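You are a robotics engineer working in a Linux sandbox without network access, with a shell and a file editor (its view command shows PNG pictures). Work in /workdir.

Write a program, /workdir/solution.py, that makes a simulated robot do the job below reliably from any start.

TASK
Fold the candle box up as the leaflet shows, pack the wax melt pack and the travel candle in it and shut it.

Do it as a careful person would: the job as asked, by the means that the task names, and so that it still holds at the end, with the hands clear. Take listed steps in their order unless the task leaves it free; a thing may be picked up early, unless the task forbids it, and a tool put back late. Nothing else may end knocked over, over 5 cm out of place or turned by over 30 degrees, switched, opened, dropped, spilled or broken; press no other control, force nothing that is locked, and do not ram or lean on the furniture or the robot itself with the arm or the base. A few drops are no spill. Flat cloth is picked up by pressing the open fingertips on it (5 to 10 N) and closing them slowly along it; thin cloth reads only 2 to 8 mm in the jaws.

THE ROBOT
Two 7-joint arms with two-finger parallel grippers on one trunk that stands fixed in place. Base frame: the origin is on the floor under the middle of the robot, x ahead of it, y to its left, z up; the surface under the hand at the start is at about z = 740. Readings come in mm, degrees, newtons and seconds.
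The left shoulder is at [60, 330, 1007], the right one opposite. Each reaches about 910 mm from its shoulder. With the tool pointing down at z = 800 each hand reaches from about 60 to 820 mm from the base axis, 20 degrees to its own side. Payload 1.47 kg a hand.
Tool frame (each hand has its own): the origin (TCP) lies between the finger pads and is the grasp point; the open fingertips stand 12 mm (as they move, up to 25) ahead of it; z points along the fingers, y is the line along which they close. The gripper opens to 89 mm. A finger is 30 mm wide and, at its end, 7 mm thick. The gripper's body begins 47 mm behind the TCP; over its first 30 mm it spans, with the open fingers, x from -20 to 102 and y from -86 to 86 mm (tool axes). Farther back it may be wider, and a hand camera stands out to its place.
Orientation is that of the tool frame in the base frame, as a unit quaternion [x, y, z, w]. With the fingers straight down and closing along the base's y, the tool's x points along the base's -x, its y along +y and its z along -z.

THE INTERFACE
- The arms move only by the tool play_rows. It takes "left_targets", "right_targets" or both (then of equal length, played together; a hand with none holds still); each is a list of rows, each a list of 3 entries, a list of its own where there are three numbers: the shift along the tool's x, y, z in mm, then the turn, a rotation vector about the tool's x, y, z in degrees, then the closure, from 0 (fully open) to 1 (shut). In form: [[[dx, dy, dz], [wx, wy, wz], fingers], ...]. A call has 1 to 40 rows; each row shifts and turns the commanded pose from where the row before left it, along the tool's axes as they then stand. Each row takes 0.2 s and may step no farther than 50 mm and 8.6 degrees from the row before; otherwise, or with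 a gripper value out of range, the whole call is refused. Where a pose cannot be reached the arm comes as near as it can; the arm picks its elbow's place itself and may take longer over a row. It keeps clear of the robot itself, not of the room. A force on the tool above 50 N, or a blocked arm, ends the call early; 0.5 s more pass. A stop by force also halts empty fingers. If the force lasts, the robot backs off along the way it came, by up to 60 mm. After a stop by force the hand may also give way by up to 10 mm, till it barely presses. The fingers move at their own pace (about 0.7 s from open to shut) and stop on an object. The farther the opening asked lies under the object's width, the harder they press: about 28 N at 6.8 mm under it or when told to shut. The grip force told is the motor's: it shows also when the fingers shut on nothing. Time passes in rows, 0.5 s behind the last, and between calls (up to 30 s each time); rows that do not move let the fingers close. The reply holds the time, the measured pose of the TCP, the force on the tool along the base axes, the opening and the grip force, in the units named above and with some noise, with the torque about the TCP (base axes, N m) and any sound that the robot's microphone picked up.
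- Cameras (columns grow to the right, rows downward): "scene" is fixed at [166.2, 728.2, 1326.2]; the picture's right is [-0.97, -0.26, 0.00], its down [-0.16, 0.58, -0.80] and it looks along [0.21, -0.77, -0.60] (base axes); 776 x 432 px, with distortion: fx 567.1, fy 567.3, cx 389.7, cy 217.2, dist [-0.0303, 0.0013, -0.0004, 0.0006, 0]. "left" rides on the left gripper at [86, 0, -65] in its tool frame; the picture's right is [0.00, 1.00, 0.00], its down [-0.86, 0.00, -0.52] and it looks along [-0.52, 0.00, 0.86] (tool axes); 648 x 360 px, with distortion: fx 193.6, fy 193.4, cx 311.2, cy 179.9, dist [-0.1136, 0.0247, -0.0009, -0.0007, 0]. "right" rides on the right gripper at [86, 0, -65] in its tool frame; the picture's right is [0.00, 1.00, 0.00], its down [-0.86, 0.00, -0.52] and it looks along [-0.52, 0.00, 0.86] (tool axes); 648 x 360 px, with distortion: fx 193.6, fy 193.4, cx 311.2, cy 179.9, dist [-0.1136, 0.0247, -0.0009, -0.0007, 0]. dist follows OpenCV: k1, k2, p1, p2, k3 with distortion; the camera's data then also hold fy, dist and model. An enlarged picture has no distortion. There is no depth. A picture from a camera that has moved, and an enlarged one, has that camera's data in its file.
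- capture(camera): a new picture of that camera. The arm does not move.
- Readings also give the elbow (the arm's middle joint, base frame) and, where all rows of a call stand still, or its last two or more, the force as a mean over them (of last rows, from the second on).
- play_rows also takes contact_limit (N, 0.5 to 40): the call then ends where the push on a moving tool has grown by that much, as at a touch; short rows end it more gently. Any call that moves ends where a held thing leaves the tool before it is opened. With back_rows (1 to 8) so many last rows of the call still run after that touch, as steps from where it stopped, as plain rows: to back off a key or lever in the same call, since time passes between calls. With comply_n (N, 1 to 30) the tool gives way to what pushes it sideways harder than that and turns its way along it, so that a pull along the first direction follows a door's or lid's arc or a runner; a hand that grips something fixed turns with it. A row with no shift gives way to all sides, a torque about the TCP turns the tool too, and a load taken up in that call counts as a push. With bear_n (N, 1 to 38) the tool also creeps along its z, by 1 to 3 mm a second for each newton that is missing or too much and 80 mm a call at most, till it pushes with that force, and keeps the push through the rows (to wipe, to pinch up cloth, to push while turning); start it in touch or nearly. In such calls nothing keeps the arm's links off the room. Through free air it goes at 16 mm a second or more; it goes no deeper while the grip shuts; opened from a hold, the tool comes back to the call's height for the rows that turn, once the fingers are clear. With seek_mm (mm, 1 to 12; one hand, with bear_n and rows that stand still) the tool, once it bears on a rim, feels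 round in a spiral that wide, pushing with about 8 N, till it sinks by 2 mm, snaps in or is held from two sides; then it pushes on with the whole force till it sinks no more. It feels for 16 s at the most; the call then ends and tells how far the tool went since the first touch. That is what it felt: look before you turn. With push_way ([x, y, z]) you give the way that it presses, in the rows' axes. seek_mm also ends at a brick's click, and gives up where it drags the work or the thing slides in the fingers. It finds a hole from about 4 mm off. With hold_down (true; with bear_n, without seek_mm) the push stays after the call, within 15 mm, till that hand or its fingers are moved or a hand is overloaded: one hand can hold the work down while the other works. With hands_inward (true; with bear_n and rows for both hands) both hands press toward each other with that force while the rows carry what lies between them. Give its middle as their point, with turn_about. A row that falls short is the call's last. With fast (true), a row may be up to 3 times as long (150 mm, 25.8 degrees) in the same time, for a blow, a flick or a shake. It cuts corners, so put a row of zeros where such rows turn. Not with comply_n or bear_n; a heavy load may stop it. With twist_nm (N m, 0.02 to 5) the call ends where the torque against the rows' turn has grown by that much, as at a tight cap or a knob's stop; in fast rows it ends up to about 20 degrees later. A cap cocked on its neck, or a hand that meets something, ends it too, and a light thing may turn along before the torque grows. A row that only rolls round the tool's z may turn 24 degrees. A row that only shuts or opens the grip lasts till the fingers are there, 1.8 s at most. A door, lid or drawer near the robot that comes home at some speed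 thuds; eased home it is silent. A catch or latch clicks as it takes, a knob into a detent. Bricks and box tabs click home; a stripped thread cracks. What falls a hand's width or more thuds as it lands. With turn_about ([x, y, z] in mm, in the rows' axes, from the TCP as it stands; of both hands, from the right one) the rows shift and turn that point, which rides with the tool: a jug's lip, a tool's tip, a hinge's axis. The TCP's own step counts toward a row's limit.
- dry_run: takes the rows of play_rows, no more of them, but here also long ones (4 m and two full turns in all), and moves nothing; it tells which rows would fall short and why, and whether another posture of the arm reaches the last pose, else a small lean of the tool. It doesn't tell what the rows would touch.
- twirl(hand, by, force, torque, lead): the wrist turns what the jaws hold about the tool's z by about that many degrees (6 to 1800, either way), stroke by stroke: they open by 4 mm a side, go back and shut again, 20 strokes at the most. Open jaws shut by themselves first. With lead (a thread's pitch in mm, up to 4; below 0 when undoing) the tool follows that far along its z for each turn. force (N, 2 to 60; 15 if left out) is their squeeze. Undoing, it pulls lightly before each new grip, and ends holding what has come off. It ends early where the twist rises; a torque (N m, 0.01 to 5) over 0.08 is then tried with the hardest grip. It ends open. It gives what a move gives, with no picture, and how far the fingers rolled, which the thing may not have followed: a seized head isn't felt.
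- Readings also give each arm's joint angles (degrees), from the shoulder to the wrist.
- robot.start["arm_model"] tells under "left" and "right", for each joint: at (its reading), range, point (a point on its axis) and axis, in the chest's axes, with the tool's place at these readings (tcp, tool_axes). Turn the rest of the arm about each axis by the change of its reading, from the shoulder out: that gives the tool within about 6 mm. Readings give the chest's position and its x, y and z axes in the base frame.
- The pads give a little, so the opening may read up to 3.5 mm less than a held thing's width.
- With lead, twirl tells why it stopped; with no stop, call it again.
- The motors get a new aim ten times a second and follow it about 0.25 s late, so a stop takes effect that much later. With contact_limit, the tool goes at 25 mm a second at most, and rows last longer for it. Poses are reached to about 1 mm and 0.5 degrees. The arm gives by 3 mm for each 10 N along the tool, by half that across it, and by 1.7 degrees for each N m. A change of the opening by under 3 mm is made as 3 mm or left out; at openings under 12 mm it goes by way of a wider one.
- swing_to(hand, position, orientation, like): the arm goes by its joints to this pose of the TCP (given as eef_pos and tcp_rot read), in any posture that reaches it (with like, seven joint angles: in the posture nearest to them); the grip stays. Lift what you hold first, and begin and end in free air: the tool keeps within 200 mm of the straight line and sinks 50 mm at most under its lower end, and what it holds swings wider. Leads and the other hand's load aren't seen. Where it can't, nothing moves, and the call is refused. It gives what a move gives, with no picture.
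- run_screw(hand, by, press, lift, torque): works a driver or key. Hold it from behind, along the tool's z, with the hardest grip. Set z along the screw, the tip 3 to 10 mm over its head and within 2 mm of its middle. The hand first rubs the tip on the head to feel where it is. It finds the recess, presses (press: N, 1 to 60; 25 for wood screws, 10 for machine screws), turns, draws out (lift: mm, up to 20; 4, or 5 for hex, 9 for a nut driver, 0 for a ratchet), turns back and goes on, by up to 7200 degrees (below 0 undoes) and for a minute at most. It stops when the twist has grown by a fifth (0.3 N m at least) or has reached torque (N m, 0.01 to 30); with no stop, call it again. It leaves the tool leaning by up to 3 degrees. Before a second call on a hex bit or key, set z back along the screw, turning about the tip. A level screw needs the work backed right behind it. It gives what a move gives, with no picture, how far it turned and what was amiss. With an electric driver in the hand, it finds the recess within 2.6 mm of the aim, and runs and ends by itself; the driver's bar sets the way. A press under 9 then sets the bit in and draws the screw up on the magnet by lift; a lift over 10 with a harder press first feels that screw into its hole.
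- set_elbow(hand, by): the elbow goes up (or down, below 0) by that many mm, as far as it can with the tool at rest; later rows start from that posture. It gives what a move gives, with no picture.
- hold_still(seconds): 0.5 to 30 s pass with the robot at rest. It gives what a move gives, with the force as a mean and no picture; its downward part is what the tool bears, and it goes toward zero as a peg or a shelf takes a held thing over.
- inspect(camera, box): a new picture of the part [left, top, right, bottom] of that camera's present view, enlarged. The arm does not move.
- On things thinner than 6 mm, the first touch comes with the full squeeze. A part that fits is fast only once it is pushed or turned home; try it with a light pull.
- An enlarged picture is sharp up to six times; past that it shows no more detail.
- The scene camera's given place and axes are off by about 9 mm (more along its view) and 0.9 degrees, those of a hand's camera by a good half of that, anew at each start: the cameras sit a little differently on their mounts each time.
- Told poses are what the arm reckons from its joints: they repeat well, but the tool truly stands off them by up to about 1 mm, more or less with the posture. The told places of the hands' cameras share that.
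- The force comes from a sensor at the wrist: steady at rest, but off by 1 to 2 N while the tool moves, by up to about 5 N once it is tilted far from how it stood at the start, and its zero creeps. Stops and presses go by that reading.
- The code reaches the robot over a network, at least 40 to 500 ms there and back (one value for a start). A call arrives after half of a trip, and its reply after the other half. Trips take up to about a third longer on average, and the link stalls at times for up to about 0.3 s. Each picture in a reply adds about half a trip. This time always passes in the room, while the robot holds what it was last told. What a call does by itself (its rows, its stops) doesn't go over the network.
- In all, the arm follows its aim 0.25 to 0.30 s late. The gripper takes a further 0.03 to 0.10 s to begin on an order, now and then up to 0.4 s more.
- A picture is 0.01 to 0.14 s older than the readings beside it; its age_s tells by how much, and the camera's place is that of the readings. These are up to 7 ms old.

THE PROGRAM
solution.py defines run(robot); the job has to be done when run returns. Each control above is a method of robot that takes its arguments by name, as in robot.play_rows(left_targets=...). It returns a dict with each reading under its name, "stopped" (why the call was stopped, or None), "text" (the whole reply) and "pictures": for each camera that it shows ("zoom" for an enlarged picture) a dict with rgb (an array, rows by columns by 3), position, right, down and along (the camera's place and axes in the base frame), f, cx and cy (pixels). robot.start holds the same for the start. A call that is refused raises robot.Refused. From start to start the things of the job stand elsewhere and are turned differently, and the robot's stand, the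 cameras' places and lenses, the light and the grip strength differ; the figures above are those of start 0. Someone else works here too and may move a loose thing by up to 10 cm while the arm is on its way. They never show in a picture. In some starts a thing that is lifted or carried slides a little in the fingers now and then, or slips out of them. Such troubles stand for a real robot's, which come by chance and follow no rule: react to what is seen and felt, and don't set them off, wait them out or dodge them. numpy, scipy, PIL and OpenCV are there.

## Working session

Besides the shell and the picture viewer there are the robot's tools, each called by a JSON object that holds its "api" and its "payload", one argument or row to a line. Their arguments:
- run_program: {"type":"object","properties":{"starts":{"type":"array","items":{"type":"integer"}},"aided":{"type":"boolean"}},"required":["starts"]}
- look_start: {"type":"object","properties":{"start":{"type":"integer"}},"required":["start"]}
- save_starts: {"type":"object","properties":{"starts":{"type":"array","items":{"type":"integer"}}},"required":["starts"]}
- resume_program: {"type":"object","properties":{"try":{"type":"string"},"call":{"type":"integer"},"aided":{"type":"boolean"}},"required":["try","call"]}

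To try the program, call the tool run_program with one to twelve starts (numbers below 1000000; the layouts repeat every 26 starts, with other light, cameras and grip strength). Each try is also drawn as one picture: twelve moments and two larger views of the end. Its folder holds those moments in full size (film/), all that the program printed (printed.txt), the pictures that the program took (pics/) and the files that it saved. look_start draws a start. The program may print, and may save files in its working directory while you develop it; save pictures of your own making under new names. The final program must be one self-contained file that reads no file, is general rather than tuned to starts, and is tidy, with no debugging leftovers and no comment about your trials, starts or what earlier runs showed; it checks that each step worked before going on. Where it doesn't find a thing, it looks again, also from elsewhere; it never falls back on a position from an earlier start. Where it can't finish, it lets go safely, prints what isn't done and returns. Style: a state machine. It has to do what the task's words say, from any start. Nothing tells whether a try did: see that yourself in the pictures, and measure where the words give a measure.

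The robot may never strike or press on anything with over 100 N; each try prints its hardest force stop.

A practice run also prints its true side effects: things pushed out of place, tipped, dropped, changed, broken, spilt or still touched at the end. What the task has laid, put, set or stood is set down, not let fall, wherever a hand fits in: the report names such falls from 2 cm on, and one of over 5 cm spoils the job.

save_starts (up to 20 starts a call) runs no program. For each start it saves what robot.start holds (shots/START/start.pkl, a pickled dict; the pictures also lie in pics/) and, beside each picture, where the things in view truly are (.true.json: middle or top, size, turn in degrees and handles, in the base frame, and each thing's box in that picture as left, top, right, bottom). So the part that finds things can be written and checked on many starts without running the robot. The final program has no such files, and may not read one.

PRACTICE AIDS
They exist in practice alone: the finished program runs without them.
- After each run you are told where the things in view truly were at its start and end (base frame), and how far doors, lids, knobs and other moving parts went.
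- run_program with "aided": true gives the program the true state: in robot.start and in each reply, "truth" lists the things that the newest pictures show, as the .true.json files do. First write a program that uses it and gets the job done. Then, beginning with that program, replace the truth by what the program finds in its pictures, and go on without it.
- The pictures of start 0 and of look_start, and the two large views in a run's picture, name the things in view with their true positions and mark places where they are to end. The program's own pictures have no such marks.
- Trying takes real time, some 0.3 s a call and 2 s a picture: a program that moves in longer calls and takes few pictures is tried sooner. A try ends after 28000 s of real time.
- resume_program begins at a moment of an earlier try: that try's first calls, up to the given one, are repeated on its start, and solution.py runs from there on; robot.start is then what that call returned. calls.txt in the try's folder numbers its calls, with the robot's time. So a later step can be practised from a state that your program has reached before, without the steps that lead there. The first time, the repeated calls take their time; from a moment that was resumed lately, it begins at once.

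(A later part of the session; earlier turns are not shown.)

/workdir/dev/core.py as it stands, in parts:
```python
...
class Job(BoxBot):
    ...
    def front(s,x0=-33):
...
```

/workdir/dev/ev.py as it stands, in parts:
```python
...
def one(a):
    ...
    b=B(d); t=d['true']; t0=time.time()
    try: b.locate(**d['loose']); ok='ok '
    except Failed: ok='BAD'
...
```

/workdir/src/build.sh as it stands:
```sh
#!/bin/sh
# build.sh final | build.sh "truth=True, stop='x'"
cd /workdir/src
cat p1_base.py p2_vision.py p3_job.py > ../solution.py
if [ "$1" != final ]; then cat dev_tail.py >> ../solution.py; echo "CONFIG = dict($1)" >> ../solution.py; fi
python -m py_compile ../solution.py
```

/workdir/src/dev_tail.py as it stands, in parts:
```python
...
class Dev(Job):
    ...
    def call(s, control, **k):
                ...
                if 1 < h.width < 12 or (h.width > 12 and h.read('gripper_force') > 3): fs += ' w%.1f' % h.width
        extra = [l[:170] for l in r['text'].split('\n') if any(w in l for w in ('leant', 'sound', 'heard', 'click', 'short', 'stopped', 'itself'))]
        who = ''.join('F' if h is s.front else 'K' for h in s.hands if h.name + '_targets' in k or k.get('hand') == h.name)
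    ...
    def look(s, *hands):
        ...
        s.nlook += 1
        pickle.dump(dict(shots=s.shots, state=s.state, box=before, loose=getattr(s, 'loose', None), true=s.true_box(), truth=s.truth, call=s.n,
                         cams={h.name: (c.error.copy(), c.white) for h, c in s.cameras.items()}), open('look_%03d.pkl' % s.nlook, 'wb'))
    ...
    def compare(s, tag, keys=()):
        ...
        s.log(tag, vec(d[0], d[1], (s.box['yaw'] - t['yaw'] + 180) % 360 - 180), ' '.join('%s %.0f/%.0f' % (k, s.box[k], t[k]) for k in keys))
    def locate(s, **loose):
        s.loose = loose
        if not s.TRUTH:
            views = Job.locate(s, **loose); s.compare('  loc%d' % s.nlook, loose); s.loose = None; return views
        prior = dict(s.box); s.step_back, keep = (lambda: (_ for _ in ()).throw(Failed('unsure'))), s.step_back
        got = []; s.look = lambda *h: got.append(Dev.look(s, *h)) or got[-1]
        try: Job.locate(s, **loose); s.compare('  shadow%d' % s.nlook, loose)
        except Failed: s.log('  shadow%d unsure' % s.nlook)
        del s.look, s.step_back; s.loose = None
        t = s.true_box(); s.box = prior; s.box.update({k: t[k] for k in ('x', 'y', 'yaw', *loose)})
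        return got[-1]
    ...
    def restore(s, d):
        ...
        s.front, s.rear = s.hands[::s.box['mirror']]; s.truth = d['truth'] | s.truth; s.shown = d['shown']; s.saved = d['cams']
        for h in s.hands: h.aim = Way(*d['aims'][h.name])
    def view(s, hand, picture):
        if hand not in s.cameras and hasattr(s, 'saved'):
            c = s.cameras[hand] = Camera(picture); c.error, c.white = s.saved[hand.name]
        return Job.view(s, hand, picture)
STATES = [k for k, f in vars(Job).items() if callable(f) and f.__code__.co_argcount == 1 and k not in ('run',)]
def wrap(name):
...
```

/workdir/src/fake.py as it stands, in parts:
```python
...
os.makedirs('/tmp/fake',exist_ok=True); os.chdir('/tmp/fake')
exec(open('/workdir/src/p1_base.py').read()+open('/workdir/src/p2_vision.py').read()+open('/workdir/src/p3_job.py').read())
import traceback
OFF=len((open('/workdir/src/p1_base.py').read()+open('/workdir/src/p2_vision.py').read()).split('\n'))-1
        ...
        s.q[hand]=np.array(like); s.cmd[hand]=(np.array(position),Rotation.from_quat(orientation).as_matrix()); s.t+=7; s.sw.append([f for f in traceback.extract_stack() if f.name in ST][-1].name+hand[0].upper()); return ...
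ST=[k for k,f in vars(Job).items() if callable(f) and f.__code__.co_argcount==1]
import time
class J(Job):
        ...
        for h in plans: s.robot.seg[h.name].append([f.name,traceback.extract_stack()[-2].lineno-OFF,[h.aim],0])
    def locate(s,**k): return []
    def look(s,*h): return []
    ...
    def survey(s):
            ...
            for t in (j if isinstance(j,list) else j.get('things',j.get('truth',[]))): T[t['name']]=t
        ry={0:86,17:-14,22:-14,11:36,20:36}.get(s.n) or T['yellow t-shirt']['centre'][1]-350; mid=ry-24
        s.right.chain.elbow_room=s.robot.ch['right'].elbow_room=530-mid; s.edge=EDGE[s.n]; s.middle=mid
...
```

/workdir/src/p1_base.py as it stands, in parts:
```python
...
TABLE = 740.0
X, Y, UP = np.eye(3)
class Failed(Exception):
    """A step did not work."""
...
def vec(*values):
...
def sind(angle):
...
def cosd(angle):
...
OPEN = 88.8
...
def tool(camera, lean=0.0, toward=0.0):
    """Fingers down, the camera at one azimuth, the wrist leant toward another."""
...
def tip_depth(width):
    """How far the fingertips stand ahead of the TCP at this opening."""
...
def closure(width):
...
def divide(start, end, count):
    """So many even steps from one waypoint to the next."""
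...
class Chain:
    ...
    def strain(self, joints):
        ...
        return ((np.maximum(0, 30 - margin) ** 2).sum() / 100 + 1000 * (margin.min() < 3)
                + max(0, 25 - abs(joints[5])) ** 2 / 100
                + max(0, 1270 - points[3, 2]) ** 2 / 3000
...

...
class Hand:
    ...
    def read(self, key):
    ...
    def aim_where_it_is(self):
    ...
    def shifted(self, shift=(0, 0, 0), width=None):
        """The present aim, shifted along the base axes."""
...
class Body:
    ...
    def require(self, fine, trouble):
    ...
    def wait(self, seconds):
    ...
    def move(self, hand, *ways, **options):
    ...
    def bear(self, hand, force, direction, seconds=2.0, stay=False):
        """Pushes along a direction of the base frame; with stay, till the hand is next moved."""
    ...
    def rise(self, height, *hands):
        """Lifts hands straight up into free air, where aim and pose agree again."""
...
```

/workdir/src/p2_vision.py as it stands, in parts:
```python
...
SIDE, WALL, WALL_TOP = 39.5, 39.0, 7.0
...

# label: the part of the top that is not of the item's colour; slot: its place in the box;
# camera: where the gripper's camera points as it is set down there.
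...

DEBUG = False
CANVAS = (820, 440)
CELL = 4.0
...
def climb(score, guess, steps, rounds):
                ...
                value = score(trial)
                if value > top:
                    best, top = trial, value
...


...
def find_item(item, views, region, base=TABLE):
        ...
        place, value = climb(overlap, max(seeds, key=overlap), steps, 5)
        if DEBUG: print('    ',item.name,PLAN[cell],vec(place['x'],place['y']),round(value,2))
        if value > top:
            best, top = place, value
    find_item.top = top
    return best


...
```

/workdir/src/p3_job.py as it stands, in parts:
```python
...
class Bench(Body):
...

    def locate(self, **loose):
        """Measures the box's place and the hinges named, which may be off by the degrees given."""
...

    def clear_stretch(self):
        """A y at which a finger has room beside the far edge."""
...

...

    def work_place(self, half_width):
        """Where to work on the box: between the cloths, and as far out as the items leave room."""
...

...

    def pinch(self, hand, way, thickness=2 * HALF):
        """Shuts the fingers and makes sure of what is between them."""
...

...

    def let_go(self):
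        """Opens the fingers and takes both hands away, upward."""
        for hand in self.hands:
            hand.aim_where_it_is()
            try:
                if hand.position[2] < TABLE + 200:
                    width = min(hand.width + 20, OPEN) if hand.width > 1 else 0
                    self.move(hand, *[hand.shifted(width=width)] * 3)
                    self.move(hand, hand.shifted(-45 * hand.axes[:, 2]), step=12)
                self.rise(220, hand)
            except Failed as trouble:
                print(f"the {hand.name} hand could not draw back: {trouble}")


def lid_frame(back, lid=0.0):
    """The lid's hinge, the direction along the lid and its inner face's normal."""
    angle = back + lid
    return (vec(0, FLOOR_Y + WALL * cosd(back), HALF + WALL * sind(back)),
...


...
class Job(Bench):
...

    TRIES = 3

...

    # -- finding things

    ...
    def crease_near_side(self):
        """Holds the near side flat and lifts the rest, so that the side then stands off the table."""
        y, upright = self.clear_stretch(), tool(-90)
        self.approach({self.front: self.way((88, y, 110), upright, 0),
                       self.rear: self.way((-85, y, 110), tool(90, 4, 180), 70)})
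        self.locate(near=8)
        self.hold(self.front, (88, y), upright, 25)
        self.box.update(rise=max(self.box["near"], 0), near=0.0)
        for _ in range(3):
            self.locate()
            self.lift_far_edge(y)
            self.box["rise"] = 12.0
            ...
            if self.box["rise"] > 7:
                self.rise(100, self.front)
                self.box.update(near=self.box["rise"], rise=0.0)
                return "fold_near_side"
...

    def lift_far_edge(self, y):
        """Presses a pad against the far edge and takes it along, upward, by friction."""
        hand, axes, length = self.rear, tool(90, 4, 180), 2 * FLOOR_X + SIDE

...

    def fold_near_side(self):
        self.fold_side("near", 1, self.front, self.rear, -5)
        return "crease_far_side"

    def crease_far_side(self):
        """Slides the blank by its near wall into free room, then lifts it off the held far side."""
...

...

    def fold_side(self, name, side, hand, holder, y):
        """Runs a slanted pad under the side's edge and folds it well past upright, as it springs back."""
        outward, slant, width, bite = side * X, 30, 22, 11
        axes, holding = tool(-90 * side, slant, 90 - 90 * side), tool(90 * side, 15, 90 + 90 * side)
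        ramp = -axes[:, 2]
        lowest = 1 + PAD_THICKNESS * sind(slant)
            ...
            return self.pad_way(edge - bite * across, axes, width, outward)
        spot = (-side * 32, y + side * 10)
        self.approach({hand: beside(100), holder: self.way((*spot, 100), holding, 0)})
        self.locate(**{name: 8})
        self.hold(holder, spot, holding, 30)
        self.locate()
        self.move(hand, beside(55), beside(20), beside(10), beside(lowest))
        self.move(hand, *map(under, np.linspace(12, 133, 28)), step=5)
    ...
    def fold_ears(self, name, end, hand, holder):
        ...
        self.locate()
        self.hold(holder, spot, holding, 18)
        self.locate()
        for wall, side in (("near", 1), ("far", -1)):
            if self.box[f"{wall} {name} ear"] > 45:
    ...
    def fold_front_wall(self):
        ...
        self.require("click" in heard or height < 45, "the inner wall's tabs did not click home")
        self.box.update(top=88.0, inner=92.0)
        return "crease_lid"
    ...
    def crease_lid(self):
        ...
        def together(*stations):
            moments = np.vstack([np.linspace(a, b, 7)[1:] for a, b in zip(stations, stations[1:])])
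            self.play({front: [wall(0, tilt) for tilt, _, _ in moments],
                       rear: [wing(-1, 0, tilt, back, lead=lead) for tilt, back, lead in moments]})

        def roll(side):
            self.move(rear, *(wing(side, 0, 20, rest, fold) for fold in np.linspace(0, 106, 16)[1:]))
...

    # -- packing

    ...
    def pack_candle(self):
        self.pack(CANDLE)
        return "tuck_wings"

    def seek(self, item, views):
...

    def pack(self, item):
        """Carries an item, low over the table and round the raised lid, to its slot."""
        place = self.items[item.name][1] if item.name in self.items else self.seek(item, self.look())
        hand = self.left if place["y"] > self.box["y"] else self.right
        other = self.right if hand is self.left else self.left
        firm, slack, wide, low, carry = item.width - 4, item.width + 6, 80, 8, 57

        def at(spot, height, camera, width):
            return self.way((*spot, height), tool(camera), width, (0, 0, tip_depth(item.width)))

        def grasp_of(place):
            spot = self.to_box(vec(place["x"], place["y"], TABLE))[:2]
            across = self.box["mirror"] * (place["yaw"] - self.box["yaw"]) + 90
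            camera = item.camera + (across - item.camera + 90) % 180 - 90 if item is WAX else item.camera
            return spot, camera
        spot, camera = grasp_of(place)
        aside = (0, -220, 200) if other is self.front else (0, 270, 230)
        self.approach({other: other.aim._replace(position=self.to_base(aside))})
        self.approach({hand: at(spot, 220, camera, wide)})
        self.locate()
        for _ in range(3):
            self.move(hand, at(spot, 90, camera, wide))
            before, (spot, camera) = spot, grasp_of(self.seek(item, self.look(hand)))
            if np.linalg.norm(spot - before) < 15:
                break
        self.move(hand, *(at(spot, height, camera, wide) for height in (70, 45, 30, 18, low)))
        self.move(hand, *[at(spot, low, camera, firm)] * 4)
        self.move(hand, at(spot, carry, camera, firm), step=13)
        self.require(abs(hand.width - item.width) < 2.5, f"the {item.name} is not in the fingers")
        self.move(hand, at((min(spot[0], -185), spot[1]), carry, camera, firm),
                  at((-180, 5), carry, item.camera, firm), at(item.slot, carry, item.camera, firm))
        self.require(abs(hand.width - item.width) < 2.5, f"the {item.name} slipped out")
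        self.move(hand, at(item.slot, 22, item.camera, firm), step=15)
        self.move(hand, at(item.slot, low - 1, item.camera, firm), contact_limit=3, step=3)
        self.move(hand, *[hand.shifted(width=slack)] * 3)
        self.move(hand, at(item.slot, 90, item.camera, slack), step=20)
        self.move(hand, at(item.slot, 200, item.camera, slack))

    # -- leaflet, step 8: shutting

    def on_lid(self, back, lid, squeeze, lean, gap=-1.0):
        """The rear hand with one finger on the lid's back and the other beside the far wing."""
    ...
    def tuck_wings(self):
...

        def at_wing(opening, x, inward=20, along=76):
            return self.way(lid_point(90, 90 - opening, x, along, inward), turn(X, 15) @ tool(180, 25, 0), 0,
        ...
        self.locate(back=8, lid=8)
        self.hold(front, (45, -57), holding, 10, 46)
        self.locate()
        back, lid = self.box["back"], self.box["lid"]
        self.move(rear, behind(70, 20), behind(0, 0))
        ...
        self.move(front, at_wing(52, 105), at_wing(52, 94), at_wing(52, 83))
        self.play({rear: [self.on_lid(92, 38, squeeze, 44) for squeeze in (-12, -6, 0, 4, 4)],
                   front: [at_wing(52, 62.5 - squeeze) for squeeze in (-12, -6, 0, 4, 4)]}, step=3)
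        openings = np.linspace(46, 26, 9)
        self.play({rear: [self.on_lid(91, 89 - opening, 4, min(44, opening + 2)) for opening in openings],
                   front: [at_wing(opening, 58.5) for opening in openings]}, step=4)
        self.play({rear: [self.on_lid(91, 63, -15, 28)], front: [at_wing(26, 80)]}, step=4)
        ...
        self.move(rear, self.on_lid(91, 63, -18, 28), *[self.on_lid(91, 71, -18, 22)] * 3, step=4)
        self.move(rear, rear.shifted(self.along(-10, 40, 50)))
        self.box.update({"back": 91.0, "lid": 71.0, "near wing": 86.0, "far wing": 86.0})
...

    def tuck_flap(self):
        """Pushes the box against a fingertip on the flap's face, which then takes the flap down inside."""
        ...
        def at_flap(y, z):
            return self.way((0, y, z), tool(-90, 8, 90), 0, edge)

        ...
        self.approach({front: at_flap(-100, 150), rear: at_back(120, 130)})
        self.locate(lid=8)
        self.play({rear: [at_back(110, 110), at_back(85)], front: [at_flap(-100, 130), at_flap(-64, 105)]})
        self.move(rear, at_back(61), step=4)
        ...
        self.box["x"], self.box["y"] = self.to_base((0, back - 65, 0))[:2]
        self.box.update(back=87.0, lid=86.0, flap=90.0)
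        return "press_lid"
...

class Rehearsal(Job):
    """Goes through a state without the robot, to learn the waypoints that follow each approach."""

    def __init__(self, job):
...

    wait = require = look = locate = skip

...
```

```bash
cd /workdir/src; python - <<'E'
def sub(s,a,b,n=1):
    assert s.count(a)>=1,a
    assert n!=1 or s.count(a)==1,('many',a)
    return s.replace(a,b)
def cut(s,a,b,new):
    i=s.index(a); j=s.index(b,i); return s[:i]+new+s[j:]
p='p1_base.py'; s=open(p).read()
s=sub(s,"max(0, 25 - abs(joints[5])) ** 2 / 100","max(0, 38 - abs(joints[5])) ** 2 / 50")
open(p,'w').write(s)

p='p2_vision.py'; s=open(p).read()
s=sub(s,"DEBUG = False\n","")
s=cut(s,"        if DEBUG:","        if value > top","")
s=sub(s,"    find_item.top = top\n","")
s=cut(s,"# label: the part","# -----",'''# label: the part of the top that is not of the item's colour; route: how it is carried over the
# box frame to its slot, which is the last point; camera: where the hand's camera points there.
Item = namedtuple("Item", "name colour shape label width route camera")
WAX = Item("wax melt pack", "mint", prism(symmetric((25, -46), (25, 46)), 24), None, 50,
           [(-180, 5), (-24, 5)], -90)
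CANDLE = Item("travel candle", "copper", rings((25, 0), (27, 23), (25.5, 28)), rings((23, 28)), 54,
              [(-150, -110), (33, -110), (33, 5)], 180)

# How the lid may be found while the box is being shut.
Form = namedtuple("Form", "back lid wings flap")
SPRUNG_OPEN, WINGS_IN = Form(50, 35, 55, 54), Form(90, 70, 86, 54)
FLAP_OUTSIDE, FLAP_IN = Form(88, 85, 86, 25), Form(87, 89, 86, 89)


def angles_of(form):
    return {"back": form.back, "lid": form.lid, "near wing": form.wings, "far wing": form.wings,
            "flap": form.flap}


''')
open(p,'w').write(s)

p='p3_job.py'; s=open(p).read()
s=cut(s,"    def locate(self","    def clear_stretch",'''    def locate(self, *forms, **loose):
        """Measures the box's place and the hinges named, which may be off by the degrees given.

        With forms of the lid, it also tells which of them the lid has.
        """
        spread = {"x": 12, "y": 12, "yaw": 6, **{key: 2.5 for key in HINGES if self.box[key] > 3}, **loose}
        steps = {"x": 32, "y": 32, "yaw": 12, **{key: off for key, off in loose.items() if off > 5}}
        guesses = [{**self.box, **angles_of(form)} for form in forms] or [self.box]
        for _ in range(3):
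            views = self.look()
            fit, guess = max(((fit_box(views, start, spread), guess) for guess in guesses
                              for start in (guess, match_box(views, guess, steps))),
                             key=lambda pair: pair[0].agreement.sum(axis=0) @ (3, -1))
            self.last = fit
            matched, telling = fit.agreement.sum(axis=0)
            if matched > 0.6 * telling and max(fit.doubt[key] for key in ("x", "y", "yaw")) < 1:
                self.box = {**guess, **{key: fit.box[key] for key in ("x", "y", "yaw", *loose)}}
                return views
            self.step_back()
        raise Failed("the box was not to be made out")

    def end_of(self, hand):
        """The sign of Y on the side from which a hand comes."""
        return -1 if hand is self.front else 1

''')
s=cut(s,"    def work_place(self","    def pinch(self",'''    def work_place(self, best, nearest_edge, half_width):
        """Where to work on the box: between the cloths, at the best x that edge and items allow."""
        mirror = self.box["mirror"]
        nearest_item = min((placed(item.shape, place)[:, 0].min() for item, place in self.items.values()),
                           default=self.edge + 250)
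        return {"x": max(self.edge + nearest_edge, min(best, nearest_item - half_width - 10)),
                "y": self.middle + 45 * mirror, "yaw": 90.0 + 90 * mirror}

    def hold(self, hand, point, axes, force, height=2 * HALF):
        """Keeps a point pressed down with the shut fingers, and looks whether it is the right one."""
        self.move(hand, *(self.way((*point, height + z), axes, 0) for z in (55, 20, 9, 4)))
        self.bear(hand, force, -UP, stay=True)
        self.require(self.push(hand)[2] < -force / 2, "the holding hand found nothing to press on")
        self.locate()
        self.require(np.linalg.norm(self.tip(hand)[:2] - point) < 12, "the box has moved")

''')
s=cut(s,"    def let_go(self","\n\ndef lid_frame",'''    def let_go(self):
        """Sets down what is held, opens the fingers and takes both hands away, upward."""
        for hand in self.hands:
            hand.aim_where_it_is()
            try:
                if hand.width > 40 and closure(hand.width) < hand.aim.closure - 0.02:
                    self.move(hand, hand.shifted(-70 * UP), contact_limit=3, step=4)
                if hand.position[2] < TABLE + 200:
                    width = min(hand.width + 12, OPEN) if hand.width > 1 else 0
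                    self.move(hand, *[hand.shifted(width=width)] * 3)
                    self.move(hand, hand.shifted(-45 * hand.axes[:, 2]), step=12)
                self.rise(180, hand)
            except Failed as trouble:
                print(f"The {hand.name} hand could not draw back fully: {trouble}.")
''')
s=cut(s,"    TRIES = 3","    # -- finding",'''    TRIES = 4

    def run(self, state="survey"):
        tries = Counter()
        while state != "done":
            tries[state] += 1
            if tries[state] > self.TRIES * (4 if state == "check_lid" else 1):
                print(f"Not done: {state.replace('_', ' ')} and the steps after it.")
                return
            try:
                if state != "survey":
                    Rehearsal(self).plan(state)
                state = getattr(self, state)()
            except Failed as trouble:
                print(f"{state}: {trouble}.")
                self.let_go()
        print("The box is folded, packed and shut.")

''')
s=sub(s,'''        self.box.update(rise=max(self.box["near"], 0), near=0.0)
        for _ in range(3):
            self.locate()
''','''        self.box.update(rise=max(self.box["near"], 0), near=0.0)
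        for _ in range(3):
''')
s=cut(s,"    def crease_far_side(self","    def fold_side(self",'''    def far_side_hands(self):
        """The hand whose shoulder is nearer to the work place takes the far side; then the other one."""
        return self.hands if self.middle + 45 * self.box["mirror"] > 0 else self.hands[::-1]

    def crease_far_side(self):
        """Slides the blank by its near wall into free room, then lifts it off the held far side."""
        holder, hand = self.far_side_hands()
        end = self.end_of(holder)
        holding, spot = tool(90 * end, 30, 180), (-86, 25 * end)

        def wall(height, width):
            lean = 90 - self.box["near"] - 2
            point = vec(FLOOR_X, -10 * end, HALF) + height * vec(sind(lean), 0, cosd(lean))
            return self.way(point, tool(-90 * end, lean, 0), width)
        self.approach({hand: wall(100, 30), holder: self.way((-70, 110 * end, 130), tool(90 * end, 10, 180), 0)})
        self.locate()
        self.move(hand, wall(70, 30), wall(45, 30), wall(30, 30), wall(17, 30))
        self.pinch(hand, hand.aim)
        self.box.update(self.work_place(400, 90, 112))
        self.play({hand: divide(hand.aim, wall(17, 0), 16),
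                   holder: divide(holder.aim, self.way((-85, 60 * end, 110), tool(90 * end, 25, 180), 0), 16)})
        self.check_pinch(hand)
        self.locate()
        self.hold(holder, spot, holding, 22)
        grip = hand.aim

        def lifted(*angles):
            return [self.pivoted(grip, (-FLOOR_X, 0, HALF), -Y, angle) for angle in angles]
        self.move(hand, *lifted(*range(3, 43, 3)))
        self.wait(2)
        self.check_pinch(hand)
        self.move(hand, *lifted(*range(38, 13, -4)))
        self.move(holder, self.way((-85, 40 * end, 100), holding, 0))
        self.rise(100, holder)
        self.move(hand, *lifted(10, 6, 3, 0), *[grip._replace(closure=closure(30))] * 2, wall(100, 30))
        self.box["far"] = 15.0
        return "fold_far_side"

    def fold_far_side(self):
        self.fold_side("far", -1, *self.far_side_hands(), self.clear_stretch())
        return "fold_front_ears"

''')
s=sub(s,'''        axes, holding = tool(-90 * side, slant, 90 - 90 * side), tool(90 * side, 15, 90 + 90 * side)
''','''        end = self.end_of(hand)
        axes, holding = tool(90 * end, slant, 90 - 90 * side), tool(-90 * end, 15, 90 + 90 * side)
''')
s=sub(s,"spot = (-side * 32, y + side * 10)","spot = (-side * 32, y - end * 10)")
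s=sub(s,"        self.hold(holder, spot, holding, 30)\n        self.locate()\n","        self.hold(holder, spot, holding, 30)\n")
s=sub(s,"        self.hold(holder, spot, holding, 18)\n        self.locate()\n","        self.hold(holder, spot, holding, 18)\n")
s=sub(s,"self.box.update(top=88.0, inner=92.0)","self.box.update(top=84.0, inner=96.0)")

s=cut(s,"        def roll(side):","    # -- packing",'''        def take(way_at):
            """Pinches a panel, coming from beyond its edge; way_at takes the opening and the distance."""
            self.move(rear, way_at(60, 10), step=20)
            self.move(rear, *[way_at(0, 0)] * 3)
            self.check_pinch(rear)
        self.approach({rear: self.way((0, 260, 240), tool(90), 60)})
        self.approach({front: wall(34, 0, 110)})
        self.locate(**{key: 12 for key in ("back", "near wing", "far wing", "flap") if self.box[key] > 3})
        self.move(front, *(wall(34, 0, lift) for lift in (60, 36, 24, 12, 0)))
        self.pinch(front, front.aim, 9.4)
        self.box.update(self.work_place(440, 130, 95))
        back, fold = self.box["back"], self.box["far wing"]
        tilt = 45 - back / 2
        self.move(front, *divide(front.aim, wall(0), 6), *(wall(0, angle) for angle in np.linspace(0, tilt, 10)))
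        self.check_pinch(front, 9.4)
        self.approach({rear: wing(-1, 60, tilt, back, fold, 90)})
        take(lambda width, away: wing(-1, width, tilt, back, fold, away))
        self.box["back"] = 46.0
        together((tilt, back, fold, 0), (25, max(back, 20), fold, 5), (5, 55, fold, 7), (5, 92, fold, 7))
        self.wait(5)
        together((5, 92, fold, 7), (20, rest, fold, 0))
        for side, name in ((-1, "far wing"), (1, "near wing")):
            fold = self.box[name]
            if side > 0:
                self.move(rear, *(wing(side, 60, 20, rest, angle, 90) for angle in np.linspace(90, fold, 3)))
                take(lambda width, away: wing(1, width, 20, rest, fold, away))
            self.box[name] = 51.0
            self.move(rear, *(wing(side, 0, 20, rest, angle) for angle in np.linspace(fold, 96, 15)[1:]))
            self.check_pinch(rear)
            self.move(rear, *(wing(side, 0, 20, rest, angle) for angle in np.linspace(96, 51, 8)[1:]),
                      *[wing(side, 30, 20, rest, 51)] * 3, wing(side, 30, 20, rest, 51, 90),
                      wing(side, 60, 20, rest, 90, 90))
        fold = self.box["flap"]
        self.move(rear, flap(60, 20, rest, fold, 55))
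        take(lambda width, away: flap(width, 20, rest, fold, away))
        tilts = np.linspace(20, 0, 6)[1:]
        self.play({front: [wall(0, tilt) for tilt in tilts],
                   rear: [flap(0, tilt, rest, max(fold, 20 - tilt)) for tilt in tilts]})
        self.move(front, *[wall(34)] * 3, wall(34, 0, 60), self.way((20, -220, 150), tool(180), 34))
        self.box["flap"] = 54.0
        self.move(rear, *(flap(0, 0, *pair) for pair in np.linspace((rest, max(fold, 20)), (22, 100), 14)))
        self.wait(2)
        self.check_pinch(rear)
        self.move(rear, *(flap(0, 0, *pair) for pair in np.linspace((22, 100), (rest, 54), 9)),
                  *[flap(40, 0, rest, 54)] * 3, flap(40, 0, rest, 54, 70))
        self.rise(260, rear)
        self.locate(back=10, lid=8, flap=8)
        self.require(self.box["back"] > 30 and self.box["flap"] > 35, "the lid's folds did not take")
        return "pack_wax"

''')
s=sub(s,'''            self.play({front: [wall(0, tilt) for tilt, _, _ in moments],
                       rear: [wing(-1, 0, tilt, back, lead=lead) for tilt, back, lead in moments]})''',
'''            self.play({front: [wall(0, tilt) for tilt in moments[:, 0]],
                       rear: [wing(-1, 0, tilt, back, fold, 0, lead) for tilt, back, fold, lead in moments]})''')

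s=cut(s,"    def pack(self, item)","    # -- leaflet, step 8",'''    def pack(self, item):
        """Carries an item, low over the table and round the raised lid, to its slot."""
        place = self.items[item.name][1] if item.name in self.items else self.seek(item, self.look())
        hand, other = self.hands if place["y"] > self.box["y"] else self.hands[::-1]
        firm, slack, wide, low, carry = item.width - 4, item.width + 6, 80, 8, 56
        slot = item.route[-1]

        def at(spot, height, camera, width):
            return self.way((*spot, height), tool(camera), width, (0, 0, tip_depth(item.width)))

        def grasp_of(place):
            spot = self.to_box(vec(place["x"], place["y"], TABLE))[:2]
            across = self.box["mirror"] * (place["yaw"] - self.box["yaw"]) + 90
            camera = item.camera + (across - item.camera + 90) % 180 - 90 if item is WAX else item.camera
            return spot, camera

        def check_hold(trouble):
            self.require(abs(hand.width - item.width) < 2.5, f"the {item.name} {trouble}")
        spot, camera = grasp_of(place)
        aside = (0, -220, 200) if other is self.front else (0, 270, 230)
        self.approach({other: other.aim._replace(position=self.to_base(aside))})
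        self.approach({hand: at(spot, 220, camera, wide)})
        self.locate()
        for height in (90, 90, 45):
            self.move(hand, at(spot, height, camera, wide))
            before, (spot, camera) = spot, grasp_of(self.seek(item, self.look(hand)))
        self.require(np.linalg.norm(spot - before) < 12, f"the {item.name} has moved")
        self.move(hand, at(spot, 42, camera, wide))
        self.move(hand, at(spot, low, camera, wide), contact_limit=8, step=5)
        self.require(self.tip(hand)[2] < 20, f"a finger landed on the {item.name}")
        self.move(hand, *[at(spot, low, camera, firm)] * 4)
        self.move(hand, at(spot, carry, camera, firm), step=13)
        check_hold("is not in the fingers")
        self.move(hand, at((min(spot[0], -185), spot[1]), carry, camera, firm),
                  *(at(point, carry, item.camera, firm) for point in item.route))
        check_hold("slipped out")
        self.move(hand, at(slot, low - 2, item.camera, firm), contact_limit=3, step=4)
        self.require(self.tip(hand)[2] < 22, f"the {item.name} did not reach the floor")
        self.move(hand, *[hand.shifted(width=slack)] * 3)
        self.move(hand, at(slot, 70, item.camera, slack), step=20)
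        self.move(hand, at(slot, 120, item.camera, OPEN))
        self.check_packed(item, hand)
        self.rise(200, hand)

    def check_packed(self, item, hand):
        place = find_item(item, self.look(hand), self.region, TABLE + 2 * HALF)
        self.require(place, f"the {item.name} is not to be seen in the box")
        self.items[item.name] = item, place
        reach = np.abs([self.to_box(corner) for corner in placed(item.shape, place)]).max(axis=0)
        self.require(reach[0] < FLOOR_X and reach[1] < FLOOR_Y, f"the {item.name} is not in the box")

''')
s=sub(s,"def at_wing(opening, x, inward=20, along=76):","def at_wing(opening, x, inward=18, along=76):")
s=sub(s,"        self.hold(front, (45, -57), holding, 10, 46)\n        self.locate()\n","        self.hold(front, (45, -57), holding, 10, 46)\n")
s=sub(s,"(-12, -6, 0, 4, 4)","(-12, -6, 0, 0)",2)
s=sub(s,"self.on_lid(91, 89 - opening, 4, min","self.on_lid(91, 89 - opening, 0, min")
s=sub(s,"at_wing(opening, 58.5)","at_wing(opening, 62.5)")
s=cut(s,"        self.move(rear, rear.shifted(self.along(-10, 40, 50)))","    def tuck_flap",'''        self.wait(6)
        self.move(rear, rear.shifted(self.along(-6, 4, 12)), step=3)
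        self.move(rear, rear.shifted(self.along(-10, 30, 50)))
        return "check_lid"

    def check_lid(self):
        """Looks from the front and from the side how far the box is shut, and names the step that is due."""
        self.approach({self.front: self.way((0, -130, 140), tool(-90), OPEN),
                       self.rear: self.way((-80, 110, 190), tool(135), OPEN)})
        self.locate(SPRUNG_OPEN, WINGS_IN, FLAP_OUTSIDE, FLAP_IN, back=8, lid=8)
        if self.box["near wing"] < 80:
            return "tuck_wings"
        if self.box["flap"] < 80:
            return "tuck_flap"
        return "press_lid" if self.box["back"] + self.box["lid"] < 177 else "done"

''')
s=sub(s,"tool(-90, 8, 90), 0, edge)","tool(-90, 6, 90), 0, edge)")
s=sub(s,"        self.locate(lid=8)\n        self.play({rear: [at_back","        self.locate()\n        self.play({rear: [at_back")
s=cut(s,"        self.box.update(back=87.0, lid=86.0, flap=90.0)","\n\nclass Rehearsal",'''        return "check_lid"

    def press_lid(self):
        """Presses the lid down till it lies level with the walls."""
        def at(height):
            return self.way((0, -33, height), tool(-90), 0)
        self.approach({self.front: at(100)})
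        self.move(self.front, at(65))
        self.move(self.front, at(38), step=3)
        self.wait(8)
        self.move(self.front, at(50), step=3)
        self.rise(140, self.front)
        return "check_lid"
''')
s=sub(s,"wait = require = look = locate = skip","wait = require = look = locate = check_packed = skip")
open(p,'w').write(s)

p='dev_tail.py'; s=open(p).read()
s=sub(s,"    def locate(s, **loose):\n        s.loose = loose","    def locate(s, *forms, **loose):\n        s.loose = loose; s.forms = forms")
s=sub(s,"views = Job.locate(s, **loose); s.compare('  loc%d' % s.nlook, loose); s.loose = None; return views","try: views = Job.locate(s, *forms, **loose)\n            finally: s.loose = None\n            s.compare('  loc%d %.2f' % (s.nlook, np.divide(*s.last.agreement.sum(0))), [*loose, *(('near wing', 'flap') if forms else ())]); return views")
s=sub(s,"try: Job.locate(s, **loose)","try: Job.locate(s, *forms, **loose)")
s=sub(s,"for k in ('x', 'y', 'yaw', *loose)})","for k in ('x', 'y', 'yaw', *loose, *(('near wing', 'far wing', 'flap') if forms else ()))})")
s=sub(s,"loose=getattr(s, 'loose', None),","loose=getattr(s, 'loose', None), forms=[tuple(f) for f in getattr(s, 'forms', ())],")
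s=sub(s,"if k not in ('run',)]" if False else "k not in ('run',)]","k not in ('run', 'far_side_hands')]")
s=sub(s,"        extra = [l[:170]","        for h in s.hands:\n            mg = np.minimum(h.joints - h.chain.low, h.chain.high - h.joints)\n            if (mg.min() < 8 or abs(h.joints[5]) < 15) and (h.name + '_targets' in k): fs += ' %sq%s' % (h.name[0], h.joints.round().astype(int))\n        extra = [l[:130]")
open(p,'w').write(s)

p='fake.py'; s=open(p).read()
s=sub(s,"    def locate(s,**k): return []","""    def locate(s,*f,**k):
        if f:
            s.nc=getattr(s,'nc',0)+1; s.box.update(angles_of([WINGS_IN,FLAP_IN,FLAP_IN._replace(lid=92)][s.nc-1]))
        return []
    def check_packed(s,*a): pass""")
s=sub(s,"{0:86,17:-14,22:-14,11:36,20:36}.get(s.n)","{0:86,17:-14,22:-14,11:36,20:36,9:T['wax melt pack']['centre'][1]+160}.get(s.n)")
s=sub(s,"f.__code__.co_argcount==1]","f.__code__.co_argcount==1 and k!='far_side_hands']")
s+="    for k,v in r.notes.items():\n        if v[0]>5000: print('    UNREACHABLE',k,v[1]-OFF)\n"
open(p,'w').write(s)
s=open('../dev/ev.py').read().replace("b.locate(**d['loose'])","b.locate(*[Form(*f) for f in d.get('forms',())],**d['loose'])"); open('../dev/ev.py','w').write(s)
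E
cat > /workdir/dev/allfake.sh <<'E'
cd /workdir; export OMP_NUM_THREADS=1; python src/fake.py 0 1 2 3 4 5 6 7 8 9 10 11 12 > /tmp/f1.txt 2>&1 & python src/fake.py 13 14 15 16 17 18 19 20 21 22 23 24 25 > /tmp/f2.txt 2>&1; wait; cat /tmp/f1.txt /tmp/f2.txt | grep -v "folded, packed" | sed 's/\. / /g; s/  */ /g' | cut -c1-${1:-150}
E
sh /workdir/dev/allfake.sh
```

```text
0 t=540 x352 fold_near_sideL crease_far_sideR crease_far_sideL fold_front_earsR fold_back_earsL fold_front_wallR crease_lidR crease_lidR tuck_wingsR t
 l tuck_wings 623 14 best 1013 [ 100 -57 -71 144 145 -43 -126.] [-25 -74 58 173 -99 -60 156.]
1 t=526 x395 fold_near_sideL crease_far_sideR crease_far_sideL crease_lidR crease_lidR pack_candleR tuck_wingsR tuck_wingsL tuck_wingsR check_lidL
 l crease_near_side 236 15 best 0 [-29 -36 63 149 39 57 92.] 0
 l fold_near_side 333 13 best 15 [ -1 -73 70 176 70 44 89.] [ -1 -73 70 176 70 44 89.]
 l tuck_wings 623 21 best 1012 [-20 -28 28 158 58 60 -32.] [ -4 -13 62 156 147 -6 -85.]
2 t=521 x401 fold_near_sideR crease_far_sideL crease_far_sideR fold_front_wallR crease_lidR pack_waxR tuck_wingsR check_lidR
 l pack_candle 573 13 best 7 [35 16 -8 94 3 70 26.] [ 40 68 21 37 -20 77 53.]
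 r fold_near_side 333 27 best 23 [-11 -50 84 153 58 28 101.] [ 102 17 -53 143 -66 5 -167.]
3 t=522 x440 fold_near_sideL crease_far_sideL fold_front_wallL fold_front_wallR crease_lidR crease_lidR pack_candleL tuck_wingsR tuck_wingsL
4 t=536 x440 fold_near_sideR crease_far_sideR fold_front_earsR fold_back_earsR fold_front_wallL fold_front_wallL crease_lidL crease_lidR pack_waxR tuc
5 t=516 x440 fold_near_sideL crease_far_sideL fold_front_wallL fold_front_wallR crease_lidR crease_lidR tuck_wingsR tuck_wingsL
6 t=528 x440 fold_near_sideL crease_far_sideL fold_front_wallR fold_front_wallR crease_lidR crease_lidL crease_lidR pack_candleL tuck_wingsR tuck_wing
 l fold_near_side 333 14 best 18 [-28 -35 86 149 78 21 48.] [-49 -29 108 143 90 12 35.]
7 t=534 x382 surveyL fold_near_sideL crease_far_sideR crease_far_sideL fold_front_earsR crease_lidR pack_candleR tuck_wingsR tuck_wingsL tuck_wingsR c
 l tuck_wings 623 25 best 1012 [ 104 -51 -78 137 153 -42 -138.] [ 5 -17 64 163 124 -4 -50.]
8 t=519 x440 fold_near_sideL crease_far_sideL fold_front_wallL fold_front_wallR fold_front_wallR crease_lidR crease_lidR tuck_wingsR tuck_wingsL
9 t=521 x411 fold_near_sideL crease_far_sideL fold_front_wallR fold_front_wallR crease_lidR crease_lidL crease_lidR tuck_wingsR tuck_wingsL
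10 t=528 x410 surveyL crease_near_sideL fold_near_sideL crease_far_sideR crease_far_sideL crease_lidL crease_lidR pack_waxR tuck_wingsR check_lidL
 l tuck_wings 623 14 best 11 [-24 -24 31 155 58 60 -32.] [ 9 -76 50 175 59 52 12.]
11 t=512 x431 fold_near_sideL crease_far_sideL fold_front_wallR crease_lidR crease_lidR tuck_wingsR tuck_wingsL
12 t=568 x388 surveyL fold_near_sideL crease_far_sideR crease_far_sideL fold_front_earsR fold_back_earsR fold_front_wallR fold_front_wallR crease_lidR
 l tuck_wings 623 21 best 1012 [ 105 -52 -79 136 151 -43 -137.] [ -2 -13 60 156 152 -6 -89.]
13 t=541 x384 fold_near_sideL crease_far_sideR crease_far_sideL fold_front_earsR crease_lidR crease_lidL crease_lidR pack_candleR tuck_wingsR tuck_win
 l tuck_wings 623 21 best 1012 [ 104 -51 -78 137 152 -42 -137.] [ 12 -19 56 160 161 -8 -88.]
14 t=522 x440 fold_near_sideL crease_far_sideR crease_far_sideL crease_lidL crease_lidR tuck_wingsR tuck_wingsL tuck_wingsR check_lidL
15 t=522 x440 fold_near_sideL crease_far_sideR crease_far_sideL fold_back_earsR fold_front_wallR crease_lidR crease_lidR tuck_wingsR tuck_wingsL
16 t=504 x480 fold_near_sideL crease_far_sideL fold_front_wallR crease_lidR tuck_wingsR tuck_wingsL
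17 t=523 x480 fold_near_sideL crease_far_sideL fold_far_sideR fold_front_earsL fold_front_wallR crease_lidR crease_lidL tuck_wingsR tuck_wingsL
 l fold_far_side 333 12 best 12 [ 27 63 1 37 13 107 119.] [ 26 66 3 46 11 95 117.]
18 t=541 x403 surveyL fold_near_sideL crease_far_sideR crease_far_sideL fold_back_earsR fold_front_wallR crease_lidR pack_waxR pack_candleR tuck_wings
 l fold_near_side 333 30 best 30 [ 53 -29 1 165 140 -23 -25.] [ 9 -22 48 169 124 -1 1.]
 l tuck_wings 623 22 best 1011 [-22 -26 29 156 58 60 -32.] [ -7 -12 65 156 140 -5 -78.]
19 t=545 x370 crease_near_sideL fold_near_sideL crease_far_sideR crease_far_sideL fold_back_earsL fold_front_wallR crease_lidR crease_lidL crease_lidR
 l tuck_wings 623 1012 best 14 [-27 -39 45 160 71 67 -29.] [ -4 -64 53 179 87 64 -18.]
20 t=517 x440 fold_near_sideR crease_far_sideL crease_far_sideR fold_front_wallR fold_front_wallL crease_lidL tuck_wingsR
21 t=521 x440 fold_near_sideL crease_far_sideR crease_far_sideL fold_front_wallR crease_lidR crease_lidR pack_candleL tuck_wingsR tuck_wingsL
22 t=536 x440 fold_near_sideL crease_far_sideR crease_far_sideL fold_far_sideR fold_front_wallR crease_lidR crease_lidL crease_lidR pack_candleL tuck_
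23 t=528 x409 fold_near_sideL crease_far_sideR crease_far_sideL fold_front_wallL fold_front_wallR crease_lidR crease_lidR tuck_wingsR tuck_wingsL chec
24 t=514 x480 fold_near_sideL crease_far_sideR crease_far_sideL crease_lidR pack_candleL tuck_wingsR tuck_wingsL tuck_wingsR
 l fold_near_side 333 16 best 20 [-47 -26 79 149 82 23 22.] [-64 -13 98 145 78 10 21.]
 r pack_wax 573 15 best 11 [ 27 32 -9 71 5 77 -41.] [ 28 71 20 31 -19 80 -47.]
 UNREACHABLE ('pack_wax', 'r') 534
25 t=531 x397 fold_near_sideR crease_far_sideL crease_far_sideR fold_front_wallR fold_front_wallL crease_lidR pack_waxR pack_candleR tuck_wingsR check
 l pack_candle 573 13 best 7 [27 13 -7 98 2 69 19.] [ 37 68 27 40 -26 77 55.]
 r fold_near_side 333 25 best 22 [ 110 -22 -48 155 -71 38 -170.] [ 104 15 -55 145 -76 5 -161.]
```

```bash
cd /workdir/src; cat > /workdir/dev/ed.py <<'E'
def sub(s,a,b,n=1):
    assert s.count(a)>=1,a
    assert n!=1 or s.count(a)==1,('many',a)
    return s.replace(a,b)
def cut(s,a,b,new):
    i=s.index(a); j=s.index(b,i); return s[:i]+new+s[j:]
E
python - <<'E'
exec(open('/workdir/dev/ed.py').read())
p='p3_job.py'; s=open(p).read()
s=cut(s,"    def far_side_hands(self)","    def crease_far_side","")
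s=sub(s,"    def clear_stretch(self)",'''    def side_hands(self, y):
        """The hands for the near and the far side of a box at this y; the far one has less far to reach."""
        return self.hands[::-1] if y > 0 else self.hands

    def clear_stretch(self)''')
s=sub(s,"        holder, hand = self.far_side_hands()\n","        goal = self.work_place(400, 90, 112)\n        hand, holder = self.side_hands(goal[\"y\"])\n")
s=sub(s,"self.box.update(self.work_place(400, 90, 112))","self.box.update(goal)")
s=sub(s,'''        self.fold_side("far", -1, *self.far_side_hands(), self.clear_stretch())''','''        holder, hand = self.side_hands(self.work_place(400, 90, 112)["y"])
        self.fold_side("far", -1, hand, holder, self.clear_stretch())''')
s=sub(s,'''self.fold_side("near", 1, self.front, self.rear, -5)''','''self.fold_side("near", 1, *self.side_hands(self.box["y"]), 0)''')
s=sub(s,'''        y, upright = self.clear_stretch(), tool(-90)
        self.approach({self.front: self.way((88, y, 110), upright, 0),
                       self.rear: self.way((-85, y, 110), tool(90, 4, 180), 70)})
        self.locate(near=8)
        self.hold(self.front, (88, y), upright, 25)
''','''        holder, hand = self.side_hands(self.box["y"])
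        y, upright, axes = self.clear_stretch(), tool(90 * self.end_of(holder)), tool(90 * self.end_of(hand), 4, 180)
        self.approach({holder: self.way((88, y, 110), upright, 0), hand: self.way((-85, y, 110), axes, 70)})
        self.locate(near=8)
        self.hold(holder, (88, y), upright, 25)
''')
s=sub(s,"self.lift_far_edge(y)","self.lift_far_edge(hand, axes, y)")
s=sub(s,"                self.rise(100, self.front)\n","                self.rise(100, holder)\n")
s=sub(s,"def lift_far_edge(self, y):","def lift_far_edge(self, hand, axes, y):")
s=sub(s,"hand, axes, length = self.rear, tool(90, 4, 180), 2 * FLOOR_X + SIDE","length = 2 * FLOOR_X + SIDE")
s=sub(s,'''        self.pack(CANDLE)
        return "tuck_wings"
''','''        self.pack(CANDLE)
        return "make_room" if self.box["x"] < 425 else "tuck_wings"
''')
s=sub(s,"    def on_lid(self, back",'''    def make_room(self):
        """Slides the box away from the robot, where the wrists can lean round it."""
        front = self.front

        def wall(width, height):
            return self.way((34, FRONT_MIDDLE, height), tool(180), width)
        self.approach({self.rear: self.rear.aim._replace(position=self.to_base((0, 270, 230)))})
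        self.approach({front: wall(28, 125)})
        self.locate()
        self.move(front, *(wall(28, height) for height in (76, 52, 40, 28, 20)))
        self.pinch(front, front.aim, 9.4)
        self.box.update(x=self.edge + 240, yaw=90.0 + 90 * self.box["mirror"])
        self.move(front, wall(0, 20), step=10)
        self.move(front, *[wall(28, 20)] * 3, wall(28, 110))
        return "tuck_wings"

    def on_lid(self, back''')
s=sub(s,"x=self.edge + 240,","x=450.0,")
open(p,'w').write(s)
E
sh /workdir/dev/allfake.sh 120
```

```text
0 t=544 x450 fold_near_sideR crease_far_sideR fold_front_earsR fold_back_earsL fold_front_wallR crease_lidR crease_lidR 
1 t=529 x450 fold_near_sideR crease_far_sideR crease_lidR crease_lidR pack_candleR tuck_wingsR tuck_wingsL tuck_wingsR c
2 t=527 x450 fold_near_sideR crease_far_sideL crease_far_sideR fold_front_wallR crease_lidR pack_waxR tuck_wingsR
 l pack_candle 575 13 best 7 [35 16 -8 94 3 70 26.] [ 40 68 21 37 -20 77 53.]
 r fold_near_side 335 27 best 18 [ 128 -25 -65 150 -75 46 -165.] [ 103 17 -53 143 -64 5 -168.]
3 t=528 x440 fold_near_sideR crease_far_sideL crease_far_sideR fold_front_wallL fold_front_wallR crease_lidR crease_lidR
4 t=536 x440 fold_near_sideR crease_far_sideR fold_front_earsR fold_back_earsR fold_front_wallL fold_front_wallL crease_
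5 t=516 x440 fold_near_sideR crease_far_sideR fold_front_wallL fold_front_wallR crease_lidR crease_lidR tuck_wingsR tuck
 r fold_near_side 335 19 best 18 [-28 -44 96 140 63 23 83.] [-50 -43 124 135 86 9 66.]
6 t=528 x440 fold_near_sideL crease_far_sideL fold_front_wallR fold_front_wallR crease_lidR crease_lidL crease_lidR pack
 l fold_near_side 335 14 best 18 [-28 -35 86 148 78 21 49.] [-48 -29 108 143 89 12 37.]
7 t=537 x450 surveyL fold_near_sideR crease_far_sideR fold_front_earsR crease_lidR pack_candleR tuck_wingsR tuck_wingsL 
8 t=519 x440 fold_near_sideL crease_far_sideL fold_front_wallL fold_front_wallR fold_front_wallR crease_lidR crease_lidR
 l fold_near_side 335 27 best 24 [-16 -50 84 153 58 27 101.] [ 97 17 -53 143 -66 5 -167.]
9 t=537 x450 fold_near_sideL crease_far_sideL fold_front_wallR fold_front_wallR crease_lidR crease_lidL crease_lidR tuck
10 t=524 x450 surveyL fold_near_sideR crease_far_sideR crease_lidR pack_waxR tuck_wingsR tuck_wingsL check_lidL
11 t=518 x431 fold_near_sideR crease_far_sideR fold_front_wallL fold_front_wallR crease_lidR crease_lidR tuck_wingsR tuc
12 t=569 x450 surveyL fold_near_sideR crease_far_sideR fold_front_earsR fold_back_earsR fold_front_wallL fold_front_wall
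13 t=544 x450 fold_near_sideR crease_far_sideR fold_front_earsR crease_lidR crease_lidL crease_lidR pack_candleR tuck_wi
14 t=520 x440 fold_near_sideR fold_front_wallR crease_lidR crease_lidL crease_lidR tuck_wingsR tuck_wingsL tuck_wingsR c
15 t=524 x440 fold_near_sideR crease_far_sideR fold_back_earsR fold_front_wallL fold_front_wallR crease_lidR pack_candle
16 t=524 x480 fold_near_sideR crease_far_sideR fold_back_earsR fold_front_wallR crease_lidR crease_lidL pack_candleL tuc
17 t=516 x480 fold_near_sideR crease_far_sideR fold_front_earsL fold_front_wallL fold_front_wallR crease_lidR tuck_wings
 l fold_far_side 335 13 best 11 [ 27 63 1 37 13 107 119.] [ 38 68 -25 45 34 99 108.]
18 t=557 x450 surveyL crease_near_sideR fold_near_sideR crease_far_sideR fold_far_sideL fold_back_earsR fold_front_wallR
19 t=541 x450 fold_near_sideR fold_front_wallL fold_front_wallR fold_front_wallR crease_lidR crease_lidL crease_lidR pac
 r fold_near_side 335 12 best 12 [ -2 -52 85 152 69 30 84.] [-24 -50 113 145 98 17 64.]
20 t=517 x440 fold_near_sideR crease_far_sideL crease_far_sideR fold_front_wallR fold_front_wallL crease_lidL tuck_wings
21 t=515 x440 fold_near_sideR crease_far_sideR fold_front_wallR crease_lidR crease_lidR pack_candleL tuck_wingsR tuck_wi
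22 t=534 x440 crease_near_sideR fold_near_sideR crease_far_sideR fold_far_sideR fold_front_wallL fold_front_wallR crease
23 t=526 x450 fold_near_sideR crease_far_sideR fold_front_wallR crease_lidR crease_lidL crease_lidR tuck_wingsR tuck_win
24 t=521 x480 crease_near_sideR crease_near_sideL fold_near_sideR crease_far_sideR crease_lidR pack_candleL tuck_wingsR 
 r pack_wax 575 15 best 11 [ 27 32 -9 71 5 77 -41.] [ 28 71 20 31 -19 80 -47.]
 UNREACHABLE ('pack_wax', 'r') 536
25 t=537 x450 fold_near_sideR crease_far_sideL crease_far_sideR fold_front_wallR fold_front_wallL crease_lidR pack_waxR 
 l pack_candle 575 13 best 7 [27 13 -7 98 2 69 19.] [ 37 68 27 40 -26 77 55.]
 r fold_near_side 335 25 best 23 [ 112 -21 -48 154 -70 38 -169.] [ 105 15 -54 145 -74 5 -162.]
```

```bash
cd /workdir; sed -i 's/self.approach({hand: at(spot, 220, camera, wide)})/self.approach({hand: at(spot, 185, camera, wide)})/' src/p3_job.py; python src/fake.py 24 | cut -c1-100; src/build.sh "truth=False, tries=2"
```

```text
The box is folded, packed and shut.
24 t=521 x480 crease_near_sideR crease_near_sideL fold_near_sideR crease_far_sideR crease_lidR pack_
    r pack_wax 575 15 best 8 [ 28.  32.  -9.  76.   5.  72. -42.] [ 28.  71.  20.  31. -20.  80. -47
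    UNREACHABLE ('pack_wax', 'r') 536
```

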